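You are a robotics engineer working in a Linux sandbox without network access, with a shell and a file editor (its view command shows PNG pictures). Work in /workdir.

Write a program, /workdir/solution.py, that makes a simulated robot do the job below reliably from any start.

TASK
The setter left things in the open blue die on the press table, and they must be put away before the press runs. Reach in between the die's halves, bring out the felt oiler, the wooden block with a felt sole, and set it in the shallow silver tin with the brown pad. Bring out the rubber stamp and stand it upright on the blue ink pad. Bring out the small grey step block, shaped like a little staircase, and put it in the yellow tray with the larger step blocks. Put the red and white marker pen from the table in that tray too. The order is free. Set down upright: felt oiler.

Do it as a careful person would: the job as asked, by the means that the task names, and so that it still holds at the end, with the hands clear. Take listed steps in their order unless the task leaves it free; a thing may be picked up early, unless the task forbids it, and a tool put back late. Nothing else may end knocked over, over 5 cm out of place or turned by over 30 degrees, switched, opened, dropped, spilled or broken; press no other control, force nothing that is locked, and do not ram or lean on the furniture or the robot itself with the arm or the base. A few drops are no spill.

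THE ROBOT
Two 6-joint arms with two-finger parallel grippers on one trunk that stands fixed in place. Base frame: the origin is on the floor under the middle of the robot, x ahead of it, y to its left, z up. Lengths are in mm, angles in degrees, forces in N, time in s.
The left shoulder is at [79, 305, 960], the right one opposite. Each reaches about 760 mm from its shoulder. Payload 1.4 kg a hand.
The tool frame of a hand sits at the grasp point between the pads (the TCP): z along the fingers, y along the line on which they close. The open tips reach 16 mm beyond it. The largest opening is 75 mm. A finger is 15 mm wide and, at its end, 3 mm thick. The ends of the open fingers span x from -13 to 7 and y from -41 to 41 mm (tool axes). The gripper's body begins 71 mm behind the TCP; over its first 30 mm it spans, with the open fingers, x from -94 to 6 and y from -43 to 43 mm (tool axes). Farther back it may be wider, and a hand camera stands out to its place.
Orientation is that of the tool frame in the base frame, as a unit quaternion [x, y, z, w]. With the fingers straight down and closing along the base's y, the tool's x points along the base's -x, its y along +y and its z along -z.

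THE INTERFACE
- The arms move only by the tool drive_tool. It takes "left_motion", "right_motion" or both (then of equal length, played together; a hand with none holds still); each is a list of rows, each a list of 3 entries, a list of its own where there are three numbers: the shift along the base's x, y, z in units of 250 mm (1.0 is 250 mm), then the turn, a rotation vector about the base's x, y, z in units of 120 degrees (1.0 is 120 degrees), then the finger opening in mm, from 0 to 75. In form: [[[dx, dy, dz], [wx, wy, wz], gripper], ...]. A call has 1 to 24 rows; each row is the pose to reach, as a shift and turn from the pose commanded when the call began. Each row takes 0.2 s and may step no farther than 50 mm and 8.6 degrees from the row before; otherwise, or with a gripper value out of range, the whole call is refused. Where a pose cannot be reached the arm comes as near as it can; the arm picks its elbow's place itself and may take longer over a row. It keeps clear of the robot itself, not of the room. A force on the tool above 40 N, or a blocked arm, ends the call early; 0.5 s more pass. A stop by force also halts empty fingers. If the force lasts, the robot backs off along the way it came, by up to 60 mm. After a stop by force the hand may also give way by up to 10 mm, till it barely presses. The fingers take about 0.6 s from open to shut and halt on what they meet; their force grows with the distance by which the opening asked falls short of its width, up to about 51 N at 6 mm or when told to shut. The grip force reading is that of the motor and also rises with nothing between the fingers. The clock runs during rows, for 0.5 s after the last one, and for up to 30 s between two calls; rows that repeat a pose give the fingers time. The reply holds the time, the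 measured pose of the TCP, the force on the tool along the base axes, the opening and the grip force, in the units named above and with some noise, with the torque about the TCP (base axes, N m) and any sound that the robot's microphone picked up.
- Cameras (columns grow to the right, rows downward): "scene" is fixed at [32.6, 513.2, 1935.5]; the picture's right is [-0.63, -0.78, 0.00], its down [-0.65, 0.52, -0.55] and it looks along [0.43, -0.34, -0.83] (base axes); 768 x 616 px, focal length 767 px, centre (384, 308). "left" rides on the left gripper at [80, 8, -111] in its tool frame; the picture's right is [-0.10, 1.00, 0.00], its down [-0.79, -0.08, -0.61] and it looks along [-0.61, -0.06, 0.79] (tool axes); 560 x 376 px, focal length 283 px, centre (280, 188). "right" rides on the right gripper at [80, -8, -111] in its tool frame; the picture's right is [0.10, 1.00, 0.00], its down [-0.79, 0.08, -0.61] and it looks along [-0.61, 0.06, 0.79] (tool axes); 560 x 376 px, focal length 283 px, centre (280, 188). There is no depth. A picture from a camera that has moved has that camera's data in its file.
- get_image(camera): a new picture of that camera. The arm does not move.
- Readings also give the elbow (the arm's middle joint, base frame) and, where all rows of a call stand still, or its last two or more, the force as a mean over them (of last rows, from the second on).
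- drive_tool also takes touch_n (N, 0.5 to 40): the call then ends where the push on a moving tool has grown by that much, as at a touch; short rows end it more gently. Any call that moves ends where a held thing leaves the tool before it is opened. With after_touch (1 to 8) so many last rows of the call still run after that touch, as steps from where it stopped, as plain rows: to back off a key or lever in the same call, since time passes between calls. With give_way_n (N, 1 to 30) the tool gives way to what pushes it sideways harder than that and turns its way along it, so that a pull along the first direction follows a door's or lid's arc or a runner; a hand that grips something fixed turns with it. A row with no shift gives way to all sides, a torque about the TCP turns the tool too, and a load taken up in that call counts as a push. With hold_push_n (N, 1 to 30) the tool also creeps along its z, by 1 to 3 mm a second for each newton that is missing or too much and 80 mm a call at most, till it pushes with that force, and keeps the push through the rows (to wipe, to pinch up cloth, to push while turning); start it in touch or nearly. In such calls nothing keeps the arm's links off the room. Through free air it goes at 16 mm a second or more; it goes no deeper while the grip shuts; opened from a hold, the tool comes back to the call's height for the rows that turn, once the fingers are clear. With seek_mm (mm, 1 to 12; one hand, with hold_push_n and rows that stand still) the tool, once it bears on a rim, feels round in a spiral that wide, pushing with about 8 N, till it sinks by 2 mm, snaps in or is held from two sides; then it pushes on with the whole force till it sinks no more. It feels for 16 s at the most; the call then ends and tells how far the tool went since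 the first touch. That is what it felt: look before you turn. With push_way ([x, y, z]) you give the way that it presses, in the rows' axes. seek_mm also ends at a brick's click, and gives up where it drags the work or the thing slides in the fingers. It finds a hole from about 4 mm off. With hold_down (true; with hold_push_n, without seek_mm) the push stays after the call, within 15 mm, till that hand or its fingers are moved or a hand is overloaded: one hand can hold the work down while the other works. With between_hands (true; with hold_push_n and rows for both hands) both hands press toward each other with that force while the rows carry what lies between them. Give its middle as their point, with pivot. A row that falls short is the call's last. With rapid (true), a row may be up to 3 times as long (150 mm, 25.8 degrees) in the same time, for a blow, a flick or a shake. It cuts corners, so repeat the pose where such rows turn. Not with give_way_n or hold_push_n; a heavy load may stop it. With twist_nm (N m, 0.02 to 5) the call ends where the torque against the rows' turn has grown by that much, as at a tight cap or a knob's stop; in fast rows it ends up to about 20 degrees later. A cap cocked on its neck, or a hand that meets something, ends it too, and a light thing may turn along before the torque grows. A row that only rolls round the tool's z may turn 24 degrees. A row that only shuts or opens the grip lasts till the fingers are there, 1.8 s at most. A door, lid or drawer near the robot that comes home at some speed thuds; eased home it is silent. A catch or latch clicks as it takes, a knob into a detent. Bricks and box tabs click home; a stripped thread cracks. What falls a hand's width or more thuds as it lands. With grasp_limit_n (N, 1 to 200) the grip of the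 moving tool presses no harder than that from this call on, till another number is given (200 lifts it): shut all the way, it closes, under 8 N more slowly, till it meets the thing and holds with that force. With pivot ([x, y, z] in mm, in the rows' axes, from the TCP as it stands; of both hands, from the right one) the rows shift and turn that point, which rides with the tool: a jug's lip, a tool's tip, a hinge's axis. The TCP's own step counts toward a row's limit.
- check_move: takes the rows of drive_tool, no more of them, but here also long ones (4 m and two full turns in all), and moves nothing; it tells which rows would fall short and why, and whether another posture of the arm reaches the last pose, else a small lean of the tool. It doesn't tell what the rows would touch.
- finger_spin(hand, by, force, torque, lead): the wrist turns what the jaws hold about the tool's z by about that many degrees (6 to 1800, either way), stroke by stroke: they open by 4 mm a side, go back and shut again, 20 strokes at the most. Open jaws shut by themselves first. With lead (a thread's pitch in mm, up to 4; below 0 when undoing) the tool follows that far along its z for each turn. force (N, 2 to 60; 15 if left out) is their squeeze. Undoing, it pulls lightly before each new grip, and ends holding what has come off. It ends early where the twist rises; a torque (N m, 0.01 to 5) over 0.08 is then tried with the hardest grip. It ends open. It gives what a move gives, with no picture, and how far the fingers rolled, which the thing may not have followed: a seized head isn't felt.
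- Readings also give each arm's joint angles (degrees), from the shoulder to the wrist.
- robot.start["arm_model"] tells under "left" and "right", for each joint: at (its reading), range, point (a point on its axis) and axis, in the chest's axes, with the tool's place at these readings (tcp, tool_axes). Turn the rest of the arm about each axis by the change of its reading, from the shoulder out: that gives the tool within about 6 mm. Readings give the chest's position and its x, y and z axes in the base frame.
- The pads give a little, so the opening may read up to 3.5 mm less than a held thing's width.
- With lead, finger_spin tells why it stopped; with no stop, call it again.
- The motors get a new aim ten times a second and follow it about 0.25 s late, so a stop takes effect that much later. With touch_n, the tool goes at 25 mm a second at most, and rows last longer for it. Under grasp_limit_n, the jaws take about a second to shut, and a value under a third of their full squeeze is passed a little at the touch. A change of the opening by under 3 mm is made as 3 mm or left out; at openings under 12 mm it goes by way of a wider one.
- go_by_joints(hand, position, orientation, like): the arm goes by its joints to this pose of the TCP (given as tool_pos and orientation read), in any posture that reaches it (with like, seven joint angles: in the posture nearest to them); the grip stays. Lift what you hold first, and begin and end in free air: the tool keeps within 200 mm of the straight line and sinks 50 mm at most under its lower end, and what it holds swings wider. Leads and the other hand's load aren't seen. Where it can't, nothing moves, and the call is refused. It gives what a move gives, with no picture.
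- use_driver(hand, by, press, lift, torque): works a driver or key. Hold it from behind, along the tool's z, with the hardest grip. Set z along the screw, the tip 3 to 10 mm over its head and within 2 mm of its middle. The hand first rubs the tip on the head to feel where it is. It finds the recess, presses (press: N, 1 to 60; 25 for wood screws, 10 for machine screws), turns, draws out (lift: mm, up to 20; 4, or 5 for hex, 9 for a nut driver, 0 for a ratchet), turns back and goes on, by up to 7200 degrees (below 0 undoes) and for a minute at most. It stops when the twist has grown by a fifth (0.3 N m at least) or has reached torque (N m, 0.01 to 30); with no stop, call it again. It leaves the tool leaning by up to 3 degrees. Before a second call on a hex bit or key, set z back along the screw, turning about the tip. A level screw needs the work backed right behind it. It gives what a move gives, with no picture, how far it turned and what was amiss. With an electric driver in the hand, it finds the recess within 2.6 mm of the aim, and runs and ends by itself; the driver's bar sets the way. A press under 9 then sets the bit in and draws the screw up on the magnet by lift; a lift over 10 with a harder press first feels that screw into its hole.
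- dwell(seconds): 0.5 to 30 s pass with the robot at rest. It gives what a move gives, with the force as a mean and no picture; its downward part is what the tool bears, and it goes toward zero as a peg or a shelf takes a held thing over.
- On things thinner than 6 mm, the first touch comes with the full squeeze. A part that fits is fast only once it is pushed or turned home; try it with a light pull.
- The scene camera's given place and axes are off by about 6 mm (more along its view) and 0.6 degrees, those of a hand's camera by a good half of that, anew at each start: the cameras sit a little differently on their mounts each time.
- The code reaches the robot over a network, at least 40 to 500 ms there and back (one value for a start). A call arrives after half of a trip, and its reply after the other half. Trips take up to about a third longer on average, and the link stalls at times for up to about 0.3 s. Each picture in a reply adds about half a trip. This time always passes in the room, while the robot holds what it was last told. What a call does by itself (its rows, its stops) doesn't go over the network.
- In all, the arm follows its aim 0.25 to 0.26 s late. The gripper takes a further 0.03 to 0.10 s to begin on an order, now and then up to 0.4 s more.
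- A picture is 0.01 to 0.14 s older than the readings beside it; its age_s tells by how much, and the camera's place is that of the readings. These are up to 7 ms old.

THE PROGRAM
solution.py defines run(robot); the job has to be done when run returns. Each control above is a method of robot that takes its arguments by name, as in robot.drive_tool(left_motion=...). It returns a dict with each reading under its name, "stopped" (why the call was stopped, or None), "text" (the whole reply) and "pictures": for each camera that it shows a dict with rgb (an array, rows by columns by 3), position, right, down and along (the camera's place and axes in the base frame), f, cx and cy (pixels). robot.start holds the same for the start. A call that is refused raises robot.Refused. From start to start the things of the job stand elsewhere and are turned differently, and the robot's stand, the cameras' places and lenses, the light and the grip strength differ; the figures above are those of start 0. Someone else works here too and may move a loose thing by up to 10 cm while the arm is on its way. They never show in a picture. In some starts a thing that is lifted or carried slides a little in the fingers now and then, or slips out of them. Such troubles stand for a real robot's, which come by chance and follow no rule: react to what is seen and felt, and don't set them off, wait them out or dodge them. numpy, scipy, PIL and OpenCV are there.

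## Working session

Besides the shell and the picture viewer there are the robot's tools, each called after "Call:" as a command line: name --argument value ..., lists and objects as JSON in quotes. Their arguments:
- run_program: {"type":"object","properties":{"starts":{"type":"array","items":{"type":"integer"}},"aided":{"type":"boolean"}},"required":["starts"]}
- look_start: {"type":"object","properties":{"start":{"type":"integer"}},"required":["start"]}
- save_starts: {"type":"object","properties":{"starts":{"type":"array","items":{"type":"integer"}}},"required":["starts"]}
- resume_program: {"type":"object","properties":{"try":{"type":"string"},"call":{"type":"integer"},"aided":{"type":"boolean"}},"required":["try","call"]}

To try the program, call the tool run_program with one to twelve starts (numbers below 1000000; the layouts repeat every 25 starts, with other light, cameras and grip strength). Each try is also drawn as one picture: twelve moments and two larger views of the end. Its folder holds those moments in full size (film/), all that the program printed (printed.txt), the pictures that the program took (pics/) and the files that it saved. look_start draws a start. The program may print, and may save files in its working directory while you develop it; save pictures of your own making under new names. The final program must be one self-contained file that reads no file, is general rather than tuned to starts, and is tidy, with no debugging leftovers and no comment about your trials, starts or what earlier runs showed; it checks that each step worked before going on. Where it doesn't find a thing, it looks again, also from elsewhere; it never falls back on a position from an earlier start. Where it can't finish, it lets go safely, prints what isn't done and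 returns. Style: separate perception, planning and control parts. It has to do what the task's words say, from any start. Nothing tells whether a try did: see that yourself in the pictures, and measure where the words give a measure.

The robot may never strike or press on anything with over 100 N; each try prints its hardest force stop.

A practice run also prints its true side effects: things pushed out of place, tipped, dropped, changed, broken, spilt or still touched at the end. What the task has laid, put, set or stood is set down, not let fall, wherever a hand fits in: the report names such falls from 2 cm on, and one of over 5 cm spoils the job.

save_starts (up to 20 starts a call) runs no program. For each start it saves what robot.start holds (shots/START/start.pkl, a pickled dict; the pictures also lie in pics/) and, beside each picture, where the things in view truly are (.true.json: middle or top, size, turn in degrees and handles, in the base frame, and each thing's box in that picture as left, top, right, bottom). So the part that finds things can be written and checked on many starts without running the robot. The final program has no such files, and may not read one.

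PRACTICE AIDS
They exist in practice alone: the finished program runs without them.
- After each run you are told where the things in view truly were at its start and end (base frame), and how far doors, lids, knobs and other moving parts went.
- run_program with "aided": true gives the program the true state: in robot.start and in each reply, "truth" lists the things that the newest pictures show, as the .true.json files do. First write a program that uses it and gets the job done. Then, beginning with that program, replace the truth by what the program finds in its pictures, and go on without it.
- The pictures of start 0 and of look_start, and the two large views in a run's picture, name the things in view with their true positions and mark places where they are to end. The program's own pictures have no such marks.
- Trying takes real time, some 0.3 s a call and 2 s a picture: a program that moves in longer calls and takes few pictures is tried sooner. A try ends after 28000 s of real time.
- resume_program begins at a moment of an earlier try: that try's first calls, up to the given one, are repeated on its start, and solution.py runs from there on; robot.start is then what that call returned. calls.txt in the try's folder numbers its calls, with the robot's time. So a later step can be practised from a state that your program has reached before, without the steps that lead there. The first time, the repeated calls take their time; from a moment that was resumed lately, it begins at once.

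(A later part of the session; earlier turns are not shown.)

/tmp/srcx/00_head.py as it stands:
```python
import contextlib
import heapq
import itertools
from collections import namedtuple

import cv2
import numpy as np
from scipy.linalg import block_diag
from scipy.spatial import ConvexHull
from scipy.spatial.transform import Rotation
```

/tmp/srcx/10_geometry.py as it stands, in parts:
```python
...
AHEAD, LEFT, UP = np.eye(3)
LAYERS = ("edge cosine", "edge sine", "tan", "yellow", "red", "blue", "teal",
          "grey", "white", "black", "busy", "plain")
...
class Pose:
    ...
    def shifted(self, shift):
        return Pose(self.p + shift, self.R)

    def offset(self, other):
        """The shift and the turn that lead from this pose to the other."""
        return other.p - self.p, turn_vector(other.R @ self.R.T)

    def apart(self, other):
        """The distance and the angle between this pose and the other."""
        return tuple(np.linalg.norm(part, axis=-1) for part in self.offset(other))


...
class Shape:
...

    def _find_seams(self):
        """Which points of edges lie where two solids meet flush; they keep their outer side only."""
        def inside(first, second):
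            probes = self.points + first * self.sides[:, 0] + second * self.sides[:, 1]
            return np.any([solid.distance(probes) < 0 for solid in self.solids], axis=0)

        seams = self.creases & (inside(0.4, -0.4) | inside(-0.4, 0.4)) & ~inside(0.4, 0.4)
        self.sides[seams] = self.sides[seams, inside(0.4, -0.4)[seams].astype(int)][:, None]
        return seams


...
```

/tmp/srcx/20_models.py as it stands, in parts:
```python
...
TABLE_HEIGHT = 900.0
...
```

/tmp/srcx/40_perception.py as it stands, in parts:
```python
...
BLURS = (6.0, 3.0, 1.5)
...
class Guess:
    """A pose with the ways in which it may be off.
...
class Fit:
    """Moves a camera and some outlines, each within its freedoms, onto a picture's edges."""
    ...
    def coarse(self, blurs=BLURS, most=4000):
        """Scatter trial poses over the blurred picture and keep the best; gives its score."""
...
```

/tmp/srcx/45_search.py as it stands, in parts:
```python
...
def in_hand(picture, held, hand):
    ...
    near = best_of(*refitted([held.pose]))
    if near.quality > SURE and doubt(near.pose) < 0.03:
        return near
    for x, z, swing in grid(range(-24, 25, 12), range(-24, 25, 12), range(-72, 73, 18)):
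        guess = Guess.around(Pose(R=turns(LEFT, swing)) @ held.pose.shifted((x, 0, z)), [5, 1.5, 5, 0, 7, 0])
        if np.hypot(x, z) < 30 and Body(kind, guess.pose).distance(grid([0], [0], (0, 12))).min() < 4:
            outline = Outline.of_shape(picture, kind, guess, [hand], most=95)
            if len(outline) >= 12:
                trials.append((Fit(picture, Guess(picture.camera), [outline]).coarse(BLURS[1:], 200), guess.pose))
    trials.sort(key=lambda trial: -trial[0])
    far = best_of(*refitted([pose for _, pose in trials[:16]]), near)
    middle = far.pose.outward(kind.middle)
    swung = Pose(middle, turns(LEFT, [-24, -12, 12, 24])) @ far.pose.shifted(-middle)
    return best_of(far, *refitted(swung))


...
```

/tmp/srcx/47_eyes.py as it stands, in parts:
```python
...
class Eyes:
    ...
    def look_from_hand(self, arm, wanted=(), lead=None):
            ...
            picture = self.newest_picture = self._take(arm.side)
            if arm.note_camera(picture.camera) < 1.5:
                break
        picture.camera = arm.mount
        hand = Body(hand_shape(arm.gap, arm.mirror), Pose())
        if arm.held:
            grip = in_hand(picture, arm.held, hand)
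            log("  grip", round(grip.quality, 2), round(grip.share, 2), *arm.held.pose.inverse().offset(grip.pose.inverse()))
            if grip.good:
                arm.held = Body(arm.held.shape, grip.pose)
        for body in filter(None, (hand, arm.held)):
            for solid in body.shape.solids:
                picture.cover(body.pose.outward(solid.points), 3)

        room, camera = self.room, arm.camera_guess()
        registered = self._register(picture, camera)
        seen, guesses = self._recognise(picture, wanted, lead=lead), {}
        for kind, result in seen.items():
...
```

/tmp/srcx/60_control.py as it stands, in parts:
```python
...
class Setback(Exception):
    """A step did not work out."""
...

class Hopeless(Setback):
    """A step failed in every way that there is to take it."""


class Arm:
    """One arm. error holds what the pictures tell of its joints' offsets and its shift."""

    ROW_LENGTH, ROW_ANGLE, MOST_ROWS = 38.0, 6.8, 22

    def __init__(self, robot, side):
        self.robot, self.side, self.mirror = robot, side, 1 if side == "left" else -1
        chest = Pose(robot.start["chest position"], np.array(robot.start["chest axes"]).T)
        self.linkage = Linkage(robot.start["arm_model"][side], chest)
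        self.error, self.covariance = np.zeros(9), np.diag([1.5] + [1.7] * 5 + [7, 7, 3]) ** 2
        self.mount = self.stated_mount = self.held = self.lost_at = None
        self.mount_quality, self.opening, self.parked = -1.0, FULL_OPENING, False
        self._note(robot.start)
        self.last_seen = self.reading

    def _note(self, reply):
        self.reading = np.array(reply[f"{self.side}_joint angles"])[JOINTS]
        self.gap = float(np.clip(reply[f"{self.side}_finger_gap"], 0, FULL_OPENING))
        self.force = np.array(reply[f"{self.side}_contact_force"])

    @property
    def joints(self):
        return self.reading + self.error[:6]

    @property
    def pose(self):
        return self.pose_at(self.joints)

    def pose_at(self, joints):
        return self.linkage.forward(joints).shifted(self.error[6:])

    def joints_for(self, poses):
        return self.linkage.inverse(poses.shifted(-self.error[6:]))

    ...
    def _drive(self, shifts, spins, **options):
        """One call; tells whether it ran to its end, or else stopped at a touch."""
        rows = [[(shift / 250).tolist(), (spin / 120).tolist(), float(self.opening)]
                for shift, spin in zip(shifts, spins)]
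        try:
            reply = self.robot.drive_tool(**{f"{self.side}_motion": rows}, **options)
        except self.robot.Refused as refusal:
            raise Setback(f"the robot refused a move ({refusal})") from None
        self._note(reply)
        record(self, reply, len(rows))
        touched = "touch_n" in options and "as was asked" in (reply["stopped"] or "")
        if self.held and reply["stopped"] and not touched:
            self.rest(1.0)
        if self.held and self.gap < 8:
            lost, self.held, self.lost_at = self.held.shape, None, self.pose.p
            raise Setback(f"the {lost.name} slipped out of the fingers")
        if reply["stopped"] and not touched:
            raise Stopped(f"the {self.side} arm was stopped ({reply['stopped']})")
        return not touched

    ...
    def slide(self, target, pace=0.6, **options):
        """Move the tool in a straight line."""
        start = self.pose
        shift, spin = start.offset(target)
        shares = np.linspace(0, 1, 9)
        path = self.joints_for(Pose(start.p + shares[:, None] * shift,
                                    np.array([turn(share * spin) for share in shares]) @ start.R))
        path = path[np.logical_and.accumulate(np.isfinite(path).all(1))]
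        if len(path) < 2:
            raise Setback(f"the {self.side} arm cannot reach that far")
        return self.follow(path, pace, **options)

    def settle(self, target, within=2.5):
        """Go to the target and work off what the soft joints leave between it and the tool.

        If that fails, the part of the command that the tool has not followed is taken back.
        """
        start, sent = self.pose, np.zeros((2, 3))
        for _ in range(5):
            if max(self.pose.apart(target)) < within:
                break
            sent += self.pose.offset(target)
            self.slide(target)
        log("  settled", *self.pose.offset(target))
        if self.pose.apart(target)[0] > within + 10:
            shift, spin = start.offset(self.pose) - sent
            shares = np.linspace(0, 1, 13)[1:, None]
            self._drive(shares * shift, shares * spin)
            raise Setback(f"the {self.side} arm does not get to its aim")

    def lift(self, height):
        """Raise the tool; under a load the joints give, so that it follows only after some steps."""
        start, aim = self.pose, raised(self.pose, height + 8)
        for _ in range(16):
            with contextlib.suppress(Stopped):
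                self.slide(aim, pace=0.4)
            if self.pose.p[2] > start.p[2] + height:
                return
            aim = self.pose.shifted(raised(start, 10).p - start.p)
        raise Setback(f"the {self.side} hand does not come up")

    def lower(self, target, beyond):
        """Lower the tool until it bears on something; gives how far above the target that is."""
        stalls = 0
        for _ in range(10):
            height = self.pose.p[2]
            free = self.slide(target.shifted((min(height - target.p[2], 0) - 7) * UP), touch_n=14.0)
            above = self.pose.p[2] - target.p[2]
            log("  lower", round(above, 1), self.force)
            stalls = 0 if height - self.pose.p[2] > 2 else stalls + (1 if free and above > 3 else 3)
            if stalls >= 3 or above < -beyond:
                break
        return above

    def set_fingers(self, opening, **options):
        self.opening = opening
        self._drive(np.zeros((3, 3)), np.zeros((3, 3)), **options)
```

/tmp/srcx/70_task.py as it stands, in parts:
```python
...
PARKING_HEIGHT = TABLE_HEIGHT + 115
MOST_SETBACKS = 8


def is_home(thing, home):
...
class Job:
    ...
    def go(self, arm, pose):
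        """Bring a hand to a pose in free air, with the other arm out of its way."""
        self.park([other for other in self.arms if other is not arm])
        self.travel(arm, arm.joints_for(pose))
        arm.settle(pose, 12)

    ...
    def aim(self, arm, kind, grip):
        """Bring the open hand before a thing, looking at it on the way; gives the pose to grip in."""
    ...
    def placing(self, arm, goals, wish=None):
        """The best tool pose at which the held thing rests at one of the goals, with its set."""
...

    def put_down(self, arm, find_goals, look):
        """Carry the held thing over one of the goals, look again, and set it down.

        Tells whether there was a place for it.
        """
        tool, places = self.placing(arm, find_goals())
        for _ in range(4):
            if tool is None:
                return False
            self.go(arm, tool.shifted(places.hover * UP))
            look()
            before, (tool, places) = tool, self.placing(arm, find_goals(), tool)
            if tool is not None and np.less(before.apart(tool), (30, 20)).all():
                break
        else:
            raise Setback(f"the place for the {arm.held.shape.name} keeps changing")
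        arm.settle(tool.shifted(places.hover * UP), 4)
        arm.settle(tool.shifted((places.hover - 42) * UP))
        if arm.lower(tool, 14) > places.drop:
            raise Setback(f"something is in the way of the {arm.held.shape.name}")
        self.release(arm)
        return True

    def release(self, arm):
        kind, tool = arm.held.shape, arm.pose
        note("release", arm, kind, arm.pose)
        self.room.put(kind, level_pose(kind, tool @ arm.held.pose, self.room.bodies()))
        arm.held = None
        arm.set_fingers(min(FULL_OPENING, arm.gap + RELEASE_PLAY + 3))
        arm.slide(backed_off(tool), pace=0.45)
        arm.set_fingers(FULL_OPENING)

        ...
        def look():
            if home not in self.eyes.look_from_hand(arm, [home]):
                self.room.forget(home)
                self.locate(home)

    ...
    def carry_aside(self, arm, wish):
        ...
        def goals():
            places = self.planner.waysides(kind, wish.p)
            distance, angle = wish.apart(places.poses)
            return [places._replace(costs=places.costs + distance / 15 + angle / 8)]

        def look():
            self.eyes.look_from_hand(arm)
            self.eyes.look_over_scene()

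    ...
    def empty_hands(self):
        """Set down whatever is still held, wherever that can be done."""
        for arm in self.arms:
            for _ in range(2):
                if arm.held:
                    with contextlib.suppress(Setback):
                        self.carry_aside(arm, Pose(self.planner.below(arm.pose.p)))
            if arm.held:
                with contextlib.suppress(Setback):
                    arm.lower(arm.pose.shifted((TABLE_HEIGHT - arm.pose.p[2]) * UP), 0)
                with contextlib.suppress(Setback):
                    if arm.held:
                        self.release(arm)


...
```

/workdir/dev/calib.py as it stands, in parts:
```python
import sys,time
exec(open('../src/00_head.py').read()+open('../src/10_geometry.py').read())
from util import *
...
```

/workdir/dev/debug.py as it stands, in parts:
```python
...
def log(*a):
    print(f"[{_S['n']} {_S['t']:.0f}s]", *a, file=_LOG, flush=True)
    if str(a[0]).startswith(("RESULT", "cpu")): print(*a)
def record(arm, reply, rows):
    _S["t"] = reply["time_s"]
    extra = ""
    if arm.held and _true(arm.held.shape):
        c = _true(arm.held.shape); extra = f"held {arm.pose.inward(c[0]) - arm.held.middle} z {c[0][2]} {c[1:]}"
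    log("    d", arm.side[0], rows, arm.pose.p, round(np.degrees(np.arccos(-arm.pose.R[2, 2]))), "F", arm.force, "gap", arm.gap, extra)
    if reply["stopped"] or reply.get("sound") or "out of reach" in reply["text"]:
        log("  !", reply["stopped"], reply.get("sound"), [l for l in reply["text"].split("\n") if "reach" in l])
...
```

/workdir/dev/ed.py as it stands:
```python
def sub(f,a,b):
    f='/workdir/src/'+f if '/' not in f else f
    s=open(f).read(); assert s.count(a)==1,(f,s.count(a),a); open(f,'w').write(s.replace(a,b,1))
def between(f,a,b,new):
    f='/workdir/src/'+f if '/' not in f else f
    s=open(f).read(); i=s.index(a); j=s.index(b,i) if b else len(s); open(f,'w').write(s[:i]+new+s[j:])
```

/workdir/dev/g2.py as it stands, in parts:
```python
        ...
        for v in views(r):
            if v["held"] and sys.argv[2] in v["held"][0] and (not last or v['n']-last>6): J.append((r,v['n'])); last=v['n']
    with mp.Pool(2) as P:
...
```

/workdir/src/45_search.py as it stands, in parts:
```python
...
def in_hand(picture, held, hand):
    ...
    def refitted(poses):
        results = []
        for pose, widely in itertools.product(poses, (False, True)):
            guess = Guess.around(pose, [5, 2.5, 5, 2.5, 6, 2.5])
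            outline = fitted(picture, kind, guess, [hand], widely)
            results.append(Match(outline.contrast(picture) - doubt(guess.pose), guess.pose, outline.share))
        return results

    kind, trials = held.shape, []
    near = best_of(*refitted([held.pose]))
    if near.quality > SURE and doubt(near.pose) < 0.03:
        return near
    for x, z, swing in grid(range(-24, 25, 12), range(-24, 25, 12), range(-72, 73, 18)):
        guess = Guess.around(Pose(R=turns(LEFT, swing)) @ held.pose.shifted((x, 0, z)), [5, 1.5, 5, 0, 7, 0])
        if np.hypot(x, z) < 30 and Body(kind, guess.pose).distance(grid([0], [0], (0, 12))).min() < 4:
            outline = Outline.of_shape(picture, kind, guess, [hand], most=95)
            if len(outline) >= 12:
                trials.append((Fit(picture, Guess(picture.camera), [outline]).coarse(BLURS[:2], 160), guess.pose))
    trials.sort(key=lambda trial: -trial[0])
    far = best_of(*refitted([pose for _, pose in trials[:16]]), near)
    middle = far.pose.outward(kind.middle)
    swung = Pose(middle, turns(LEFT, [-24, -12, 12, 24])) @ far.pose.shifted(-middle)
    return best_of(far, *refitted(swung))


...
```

```bash
cd /workdir/dev; python - <<'E'
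from ed import *
sub('45_search.py','''                trials.append((Fit(picture, Guess(picture.camera), [outline]).coarse(BLURS[:2], 160), guess.pose))
    trials.sort''','''                trials.append((Fit(picture, Guess(picture.camera), [outline]).coarse(BLURS[1:], 200), guess.pose))
    trials.sort''')
sub('45_search.py','''    kind, trials = held.shape, []
''','''    kind, trials = held.shape.unpainted(), []
''')
sub('10_geometry.py','''    def _find_seams(self):''','''    def unpainted(self):
        """The same shape, to be told by its edges alone."""
        shape = copy.copy(self)
        shape.layers = np.full_like(self.layers, LAYERS.index("plain"))
        return shape

    def _find_seams(self):''')
sub('00_head.py','import heapq','import copy\nimport heapq')
sub('47_eyes.py','''            if grip.good:
''','''            if grip.quality > 0.55 and grip.share > 0.3:
''')
E
sed -i 's/sys.argv\[2\] in v\["held"\]\[0\]/v["held"][0].split()[-1] in sys.argv[2]/' g2.py
export OMP_NUM_THREADS=1 OPENBLAS_NUM_THREADS=1; timeout 570 python g2.py 19:105,19:109,19:110,19:112,19:113,19:114,16:3,15:15 pen,stamp,block
```

```text
19:105 34 block  q 0.89 0mm 0° 0.3s | 0.77   0mm   0°     | 0.77   0mm   1°     | 0.77   1mm   0°     | 2.6s
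19:109 49 block  q 0.72 0mm 0° 3.8s | 0.63   0mm   0°     | 0.60   1mm   0° none| 0.60   0mm   0° none| 3.2s
19:110 36 block  q 0.85 0mm 0° 0.3s | 0.74   0mm   0°     | 0.84   1mm   0°     | 0.77   0mm   1°     | 3.7s
19:112 38 block  q 0.76 1mm 0° 3.8s | 0.64   1mm   1°     | 0.75   1mm   0°     | 0.63   1mm   0°     | 3.6s
19:113 40 block  q 0.88 0mm 0° 0.3s | 0.76   0mm   0°     | 0.76   0mm   0°     | 0.76   0mm   0°     | 4.3s
19:114 79 block  q 0.78 0mm 0° 0.3s | 0.69   1mm   2°     | 0.70   1mm   2°     | 0.70   1mm   2°     | 3.8s
16:3 62 block  q 0.84 0mm 0° 0.2s | 0.77   1mm   0°     | 0.74   2mm   0°     | 0.74   1mm   0°     | 3.8s
15:15 64 block  q 0.80 0mm 0° 0.2s | 0.68   0mm   0°     | 0.68   0mm   0°     | 0.68   0mm   0°     | 4.1s
19:105 77 pen    q 0.91 4mm 1° 0.3s | 0.79   5mm   2°     | 0.80   0mm   1°     | 0.80   3mm   1°     | 3.6s
19:109 81 pen    q 0.77 1mm 0° 0.2s | 0.76   2mm   1°     | 0.79   1mm   0°     | 0.68  15mm   4° BAD | 3.9s
19:110 69 pen    q 0.89 1mm 0° 0.3s | 0.84   3mm   1°     | 0.79   3mm   1°     | 0.79   2mm   1°     | 4.0s
19:112 71 pen    q 0.83 1mm 0° 0.3s | 0.75   5mm  15° BAD | 0.74   3mm   1°     | 0.74   3mm   0°     | 3.8s
19:113 71 pen    q 0.89 0mm 0° 0.2s | 0.78   1mm   1°     | 0.78   2mm   1°     | 0.78   1mm   0°     | 3.5s
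19:114 117 pen    q 0.91 2mm 0° 0.3s | 0.79   0mm   0°     | 0.79   2mm   1°     | 0.78   0mm   0°     | 4.3s
16:3 95 pen    q 0.88 1mm 0° 0.3s | 0.77   3mm   1°     | 0.84   1mm   0°     | 0.76   1mm   1°     | 3.8s
15:15 24 pen    q 0.89 0mm 0° 0.2s | 0.81   0mm   0°     | 0.82   1mm   0°     | 0.83   3mm   1°     | 4.3s
19:105 162 stamp  q 0.77 2mm 1° 0.2s | 0.76   6mm   6°     | 0.77   6mm   6°     | 0.77  16mm  14° BAD | 3.7s
19:105 188 stamp  q 0.80 1mm 0° 0.3s | 0.78   6mm   4°     | 0.83   6mm   4°     | 0.79   6mm   3°     | 4.2s
19:109 133 stamp  q 0.69 2mm 8° 4.2s | 0.61  11mm   8° none| 0.64   8mm   9° BAD | 0.61  15mm   3° none| 4.4s
19:109 156 stamp  q 0.77 1mm 3° 4.9s | 0.65   3mm   1°     | 0.65   2mm   2°     | 0.66   2mm   1°     | 4.0s
19:110 186 stamp  q 0.80 1mm 1° 4.4s | 0.72  11mm  12° BAD | 0.70  10mm  12° BAD | 0.72  11mm  12° BAD | 4.6s
19:110 216 stamp  q 0.84 1mm 2° 0.3s | 0.73   1mm   2°     | 0.73   1mm   2°     | 0.72   1mm   1°     | 4.0s
19:112 161 stamp  q 0.85 2mm 0° 0.3s | 0.80   5mm   9°     | 0.73  11mm  18° BAD | 0.73   2mm   4°     | 4.4s
19:112 184 stamp  q 0.88 0mm 1° 0.2s | 0.76   1mm   1°     | 0.76   0mm   0°     | 0.81   2mm   1°     | 4.9s
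19:113 253 stamp  q 0.84 1mm 1° 0.3s | 0.75   7mm  15° BAD | 0.69   4mm   6°     | 0.71   3mm   1°     | 4.0s
19:113 279 stamp  q 0.85 3mm 2° 3.8s | 0.73   2mm   1°     | 0.77   3mm   5°     | 0.74   1mm   1°     | 4.5s
19:114 196 stamp  q 0.79 2mm 1° 0.3s | 0.71  10mm  11° BAD | 0.71   9mm  13° BAD | 0.71   8mm  11° BAD | 3.9s
19:114 219 stamp  q 0.85 0mm 0° 0.3s | 0.77   2mm   1°     | 0.75   2mm   1°     | 0.85   1mm   1°     | 0.1s
16:3 165 stamp  q 0.74 1mm 1° 4.4s | 0.66   8mm  13° BAD | 0.65   1mm   2°     | 0.66   1mm   2°     | 4.4s
16:3 191 stamp  q 0.82 1mm 1° 0.3s | 0.72   1mm   0°     | 0.75   2mm   2°     | 0.74   0mm   0°     | 4.4s
15:15 138 stamp  q 0.73 2mm 2° 4.5s | 0.62   2mm   0°     | 0.65   1mm   1°     | 0.69  13mm  11° BAD | 3.1s
15:15 162 stamp  q 0.81 0mm 0° 0.3s | 0.71   1mm   0°     | 0.75   0mm   1°     | 0.71   1mm   0°     | 4.1s
```

```bash
cd /workdir/dev; python - <<'E'
from ed import *
sub('60_control.py','''class Hopeless(Setback):''','''class Blocked(Setback):
    """The tool came down on something before it was at its aim."""


class Hopeless(Setback):''')
sub('60_control.py','''    """One arm. error holds what the pictures tell of its joints' offsets and its shift."""
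''','''    """One arm.

    error holds what the pictures tell of its joints' offsets and its shift; lag is the shift
    and the turn of the latest commands that the soft joints have not followed.
    """
''')
sub('60_control.py','''        self._note(robot.start)
        self.last_seen = self.reading
''','''        self._note(robot.start)
        self.last_seen, self.lag = self.reading, np.zeros((2, 3))
''')
sub('60_control.py','''    def pose_at(self, joints):''','''    @property
    def bears(self):
        """Whether the tool is pushed up by more than the joints' friction accounts for."""
        return self.force[2] > (6.5 if self.held else 10)

    def pose_at(self, joints):''')
sub('60_control.py','''        try:
            reply = self.robot.drive_tool(''','''        start = self.pose
        try:
            reply = self.robot.drive_tool(''')
sub('60_control.py','''        record(self, reply, len(rows))
''','''        self.lag = (self.lag + (shifts[-1], spins[-1]) - start.offset(self.pose)) * (not reply["stopped"])
        record(self, reply, len(rows))
''')
between('60_control.py','    def settle(self','    def lift(self','''    def ease_off(self):
        """Take back the part of the command that the tool has not followed."""
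        rows = np.clip((np.linalg.norm(self.lag, axis=1) / (8, 2)).max(), 2, self.MOST_ROWS)
        shares = np.r_[np.linspace(0, 1, int(rows) + 1)[1:], 1][:, None]
        self._drive(shares * -self.lag[0], shares * -self.lag[1])

    def settle(self, target, within=2.5):
        """Go to the target and work off what the soft joints leave between it and the tool."""
        self.lag = np.zeros((2, 3))
        for _ in range(5):
            if max(self.pose.apart(target)) < within:
                break
            self.slide(target)
            if self.bears and self.pose.p[2] > target.p[2] + within:
                self.ease_off()
                raise Blocked(f"something is in the way of the {self.side} hand")
        log("  settled", *self.pose.offset(target))
        if self.pose.apart(target)[0] > within + 10:
            self.ease_off()
            raise Setback(f"the {self.side} arm does not get to its aim")

''')
between('60_control.py','    def lower(self','    def set_fingers','''    def lower(self, target, beyond):
        """Lower the tool until it bears on something, at most so far beyond the target."""
        stalls, self.lag = 0, np.zeros((2, 3))
        for _ in range(10):
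            height = self.pose.p[2]
            free = self.slide(target.shifted((min(height - target.p[2], 0) - 7) * UP), touch_n=14.0)
            above = self.pose.p[2] - target.p[2]
            log("  lower", round(above, 1), self.force)
            stalls = 0 if height - self.pose.p[2] > 2 else stalls + (1 if free and above > 3 else 3)
            if stalls >= 3 or above < -beyond or self.bears:
                break

''')
between('70_task.py','    def put_down(self','    def release(self','''    def descend(self, arm, tool, hover):
        """Lower the held thing until it bears; gives how far above the tool's aim that is."""
        arm.settle(tool.shifted(hover * UP), 4)
        with contextlib.suppress(Blocked):
            arm.settle(tool.shifted((hover - 42) * UP))
            arm.lower(tool, 14)
            arm.ease_off()
        return arm.pose.p[2] - tool.p[2]

    def put_down(self, arm, find_goals, look):
        """Carry the held thing over one of the goals, look again, and set it down.

        If it bears too early it may have slid, so it is raised and looked at once more.
        Tells whether there was a place for it.
        """
        kind, allowance = arm.held.shape, 0
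        tool, places = self.placing(arm, find_goals())
        for _ in range(5):
            if tool is None:
                return False
            self.go(arm, tool.shifted(places.hover * UP))
            look()
            before, (tool, places) = tool, self.placing(arm, find_goals(), tool)
            if tool is not None and np.less(before.apart(tool), (30, 20)).all():
                if self.descend(arm, tool, places.hover) < max(places.drop, allowance):
                    self.release(arm)
                    return True
                log("  early", arm.pose.p[2] - tool.p[2])
                arm.lift(25)
                allowance = MOST_SLIDE
        raise Setback(f"the {kind.name} does not come to rest in its place")

''')
sub('70_task.py','MOST_SETBACKS = 8\n','MOST_SETBACKS = 8\nMOST_SLIDE = 35.0\n')
sub('70_task.py','''            return [places._replace(costs=places.costs + distance / 15 + angle / 8)]
''','''            places = places._replace(costs=places.costs + distance / 15 + angle / 8)
            return [places, places._replace(free=14, drop=30)]
''')
sub('70_task.py','''                    arm.lower(arm.pose.shifted((TABLE_HEIGHT - arm.pose.p[2]) * UP), 0)
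''','''                    arm.lower(arm.pose.shifted((TABLE_HEIGHT - arm.pose.p[2]) * UP), 0)
                    arm.ease_off()
''')
E
export OMP_NUM_THREADS=1 OPENBLAS_NUM_THREADS=1; grep -v "^\[[0-9]* [0-9]*s\]     d " ../runs/019_start114/log.txt | awk '/RESULT/{exit} 1' | grep -v "register\|settled\|large\|see [yiomfr]" | cut -c1-200 | head -70;  python vw.py 19:109 15,17,19,21,29,31 3 1 0
```

```text
[2 0s] mount left [-1.2 -0.1  1.  -0.  -0.  -0. ] 0.74
[5 7s] mount right [-0.7  0.2  1.6 -0.  -0.   0. ] 0.6
[8 14s] mount right [-0.8  1.9 -0.1 -0.   0.   0.1] 0.71
[10 14s]   miss yellow tray 0.0 0.0
[10 14s]   miss ink pad 0.0 0.0
[10 14s]   miss oil tin 0.0 0.0
[10 14s]   miss marker pen 0.0 0.0
[10 14s]   miss felt oiler 0.0 0.0
[10 14s]   miss rubber stamp 0.0 0.0
[13 53s]   miss small step block 0.0 0.0
[13 53s]   see small step block 0.7 1.0
[13 53s]   view left True err [-0.2  0.7  0.1  1.  -1.  -3.   7.7  3.7  1.9] [('oiler', [692.0, 233.0, 1133.0]), ('stamp', [700.0, 132.0, 1149.0]), ('block', [700.0, 21.0, 1127.0])]
[18 85s]   see small step block 0.63 0.99
[18 85s]   view right True err [-0.1  0.7 -0.2  0.9  0.8  0.1  5.5  4.2  2.3] [('oiler', [700.0, 242.0, 1133.0]), ('stamp', [704.0, 139.0, 1149.0]), ('block', [701.0, 25.0, 1127.0])]
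[18 85s] PLAN small step block 0 right 47.1 [392.6 -24.2 920. ] [ 33.   53.6  36.7  -0.3 119.1   0. ] [38.4 29.7 77.4 55.2 99.5 27.4]
[20 91s]   see small step block 0.76 1.0
[20 91s]   view right True err [ 0.   0.8 -0.2  0.9  0.8  0.2  5.4  3.6  2.3] [('oiler', [697.0, 236.0, 1133.0]), ('stamp', [699.0, 134.0, 1149.0]), ('block', [696.0, 23.0, 1127.0])]
[22 94s]   miss small step block 0.6 0.86
[22 94s]   see small step block 0.0 0.0
[22 94s]   view right True err [ 0.3  0.8 -0.   0.7  0.7  0.2  5.2  3.3  2.5] [('oiler', [696.0, 237.0, 1133.0]), ('stamp', [699.0, 134.0, 1149.0])]
[22 94s] SETBACK the small step block is not where it was
[25 102s]   miss small step block 0.0 0.0
[25 102s]   see small step block 0.64 0.99
[25 102s]   view right True err [ 0.3  0.9 -0.3  0.9  0.9  0.2  5.3  2.4  3.6] [('oiler', [699.0, 240.0, 1133.0]), ('stamp', [704.0, 138.0, 1149.0]), ('block', [700.0, 23.0, 1127.0])]
[30 133s]   see small step block 0.75 1.0
[30 133s]   view left True err [-0.2  0.7  0.   1.1 -1.1 -3.   7.8  3.7  2. ] [('oiler', [692.0, 233.0, 1133.0]), ('stamp', [699.0, 132.0, 1149.0]), ('block', [698.0, 21.0, 1127.0])]
[30 133s] PLAN small step block 0 right 46.3 [392.6 -24.2 920. ] [ 34.   54.9  34.5   0.6 123.7   0. ] [38.6 30.1 77.2 55.1 99.6 27.6]
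[35 156s]   miss small step block 0.59 1.0
[35 156s]   see small step block 0.0 0.0
[35 156s]   view right True err [0.3 0.8 0.1 0.5 1.  0.3 5.6 2.  3.1] [('oiler', [695.0, 235.0, 1133.0]), ('stamp', [699.0, 135.0, 1149.0])]
[35 156s] SETBACK the small step block is not where it was
[39 163s]   miss small step block 0.0 0.0
[39 163s]   see small step block 0.73 0.99
[39 163s]   view right True err [0.5 0.8 0.1 0.7 0.9 0.4 5.9 1.5 4.3] [('oiler', [700.0, 240.0, 1133.0]), ('stamp', [704.0, 138.0, 1149.0]), ('block', [700.0, 24.0, 1127.0])]
[44 193s]   see small step block 0.75 1.0
[44 193s]   view left True err [-0.3  0.7  0.   1.1 -1.1 -3.   7.9  3.9  2. ] [('oiler', [693.0, 233.0, 1133.0]), ('stamp', [699.0, 132.0, 1149.0]), ('block', [699.0, 21.0, 1127.0])]
[44 193s] PLAN small step block 0 right 47.1 [392.6 -24.2 920. ] [ 34.2  55.5  33.5   1.  124.3   0. ] [38.7 30.1 77.3 55.  99.6 27.7]
[49 216s]   miss small step block 0.6 1.0
[49 216s]   see small step block 0.0 0.0
[49 216s]   view right True err [0.3 0.9 0.2 0.4 1.  0.3 5.6 1.3 3.7] [('oiler', [695.0, 235.0, 1133.0]), ('stamp', [699.0, 135.0, 1149.0])]
[49 216s] SETBACK the small step block is not where it was
[52 221s]   miss small step block 0.0 0.0
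[52 221s]   see small step block 0.66 0.99
[52 221s]   view right True err [0.5 0.8 0.2 0.6 1.1 0.4 5.9 1.3 4.4] [('oiler', [698.0, 238.0, 1133.0]), ('stamp', [704.0, 138.0, 1149.0]), ('block', [701.0, 24.0, 1127.0])]
[57 252s]   see small step block 0.74 1.0
[57 252s]   view left True err [-0.3  0.7  0.   1.1 -1.1 -3.   8.   3.9  2. ] [('oiler', [693.0, 233.0, 1133.0]), ('stamp', [699.0, 132.0, 1149.0]), ('block', [699.0, 21.0, 1127.0])]
[57 252s] PLAN small step block 0 right 47.0 [392.6 -24.2 920. ] [ 34.1  55.4  33.8   0.8 124.    0. ] [38.8 30.1 77.3 55.  99.6 27.8]
[62 275s]   see small step block 0.65 1.0
[62 275s]   view right True err [0.4 0.9 0.2 0.2 1.1 0.2 5.6 1.3 3.8] [('oiler', [695.0, 235.0, 1133.0]), ('stamp', [700.0, 135.0, 1149.0]), ('block', [696.0, 23.0, 1127.0])]
[64 278s]   see small step block 0.68 1.0
[64 278s]   view right True err [0.5 0.9 0.2 0.1 0.9 0.1 5.7 1.4 3.7] [('stamp', [699.0, 134.0, 1149.0]), ('block', [698.0, 22.0, 1127.0])]
[70 288s]   grip small step block tool [ 692.2   14.6 1130.2] true None force [ 1.7  2.7 -2.5]
[71 290s]   gap 33.8 34
[75 297s]   placing 10 26.7 [392.6 -24.2 920. ] 0 [38.8 30.1 77.3 55.4 99.4 27.6]
[79 309s]   grip 0.78 0.98 2 [-1.9  0.1 -3.9] [ 0.7  0.8 -0.8]
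[79 309s]   view right True err [0.3 0.7 0.4 0.2 1.3 0.4 5.7 1.1 3.7] [('tray', [421.0, -41.0, 938.0]), ('pad', [399.0, 129.0, 907.0]), ('pen', [547.0, 199.0, 910.0])]
[79 309s]   placing 10 35.9 [394.  -27.7 920.8] -4 [37.  34.5 71.5 60.9 95.9 27.2]
[83 324s]   lower 6.3 [3.5 2.9 3.2]
[84 325s]   lower 5.2 [-0.5 -0.3  5. ]
[85 327s]   lower 3.9 [-3.3 -3.8  6.5]
[86 328s]   ! stopped in row 4 (right hand): the force on the tool changed by as much as was asked; the commanded pose now lies on the row's line, as far along as the tool got None []
[86 328s]   lower -1.6 [0.9 1.  0.9]
[87 330s]   lower -1.7 [4.1 3.  5.9]
[87 330s]   release small step block tool [414.  -31.4 925.7] true None force [4.1 3.  5.9]
[91 336s]   see small step block 0.82 0.89
[91 336s]   view right True err [0.2 0.5 0.4 0.1 1.4 0.4 5.6 1.1 3.7] [('tray', [422.0, -40.0, 938.0]), ('pad', [397.0, 129.0, 907.0]), ('pen', [546.0, 200.0, 910.0]), ('block', [408.0, -21.0, 921.0])
```

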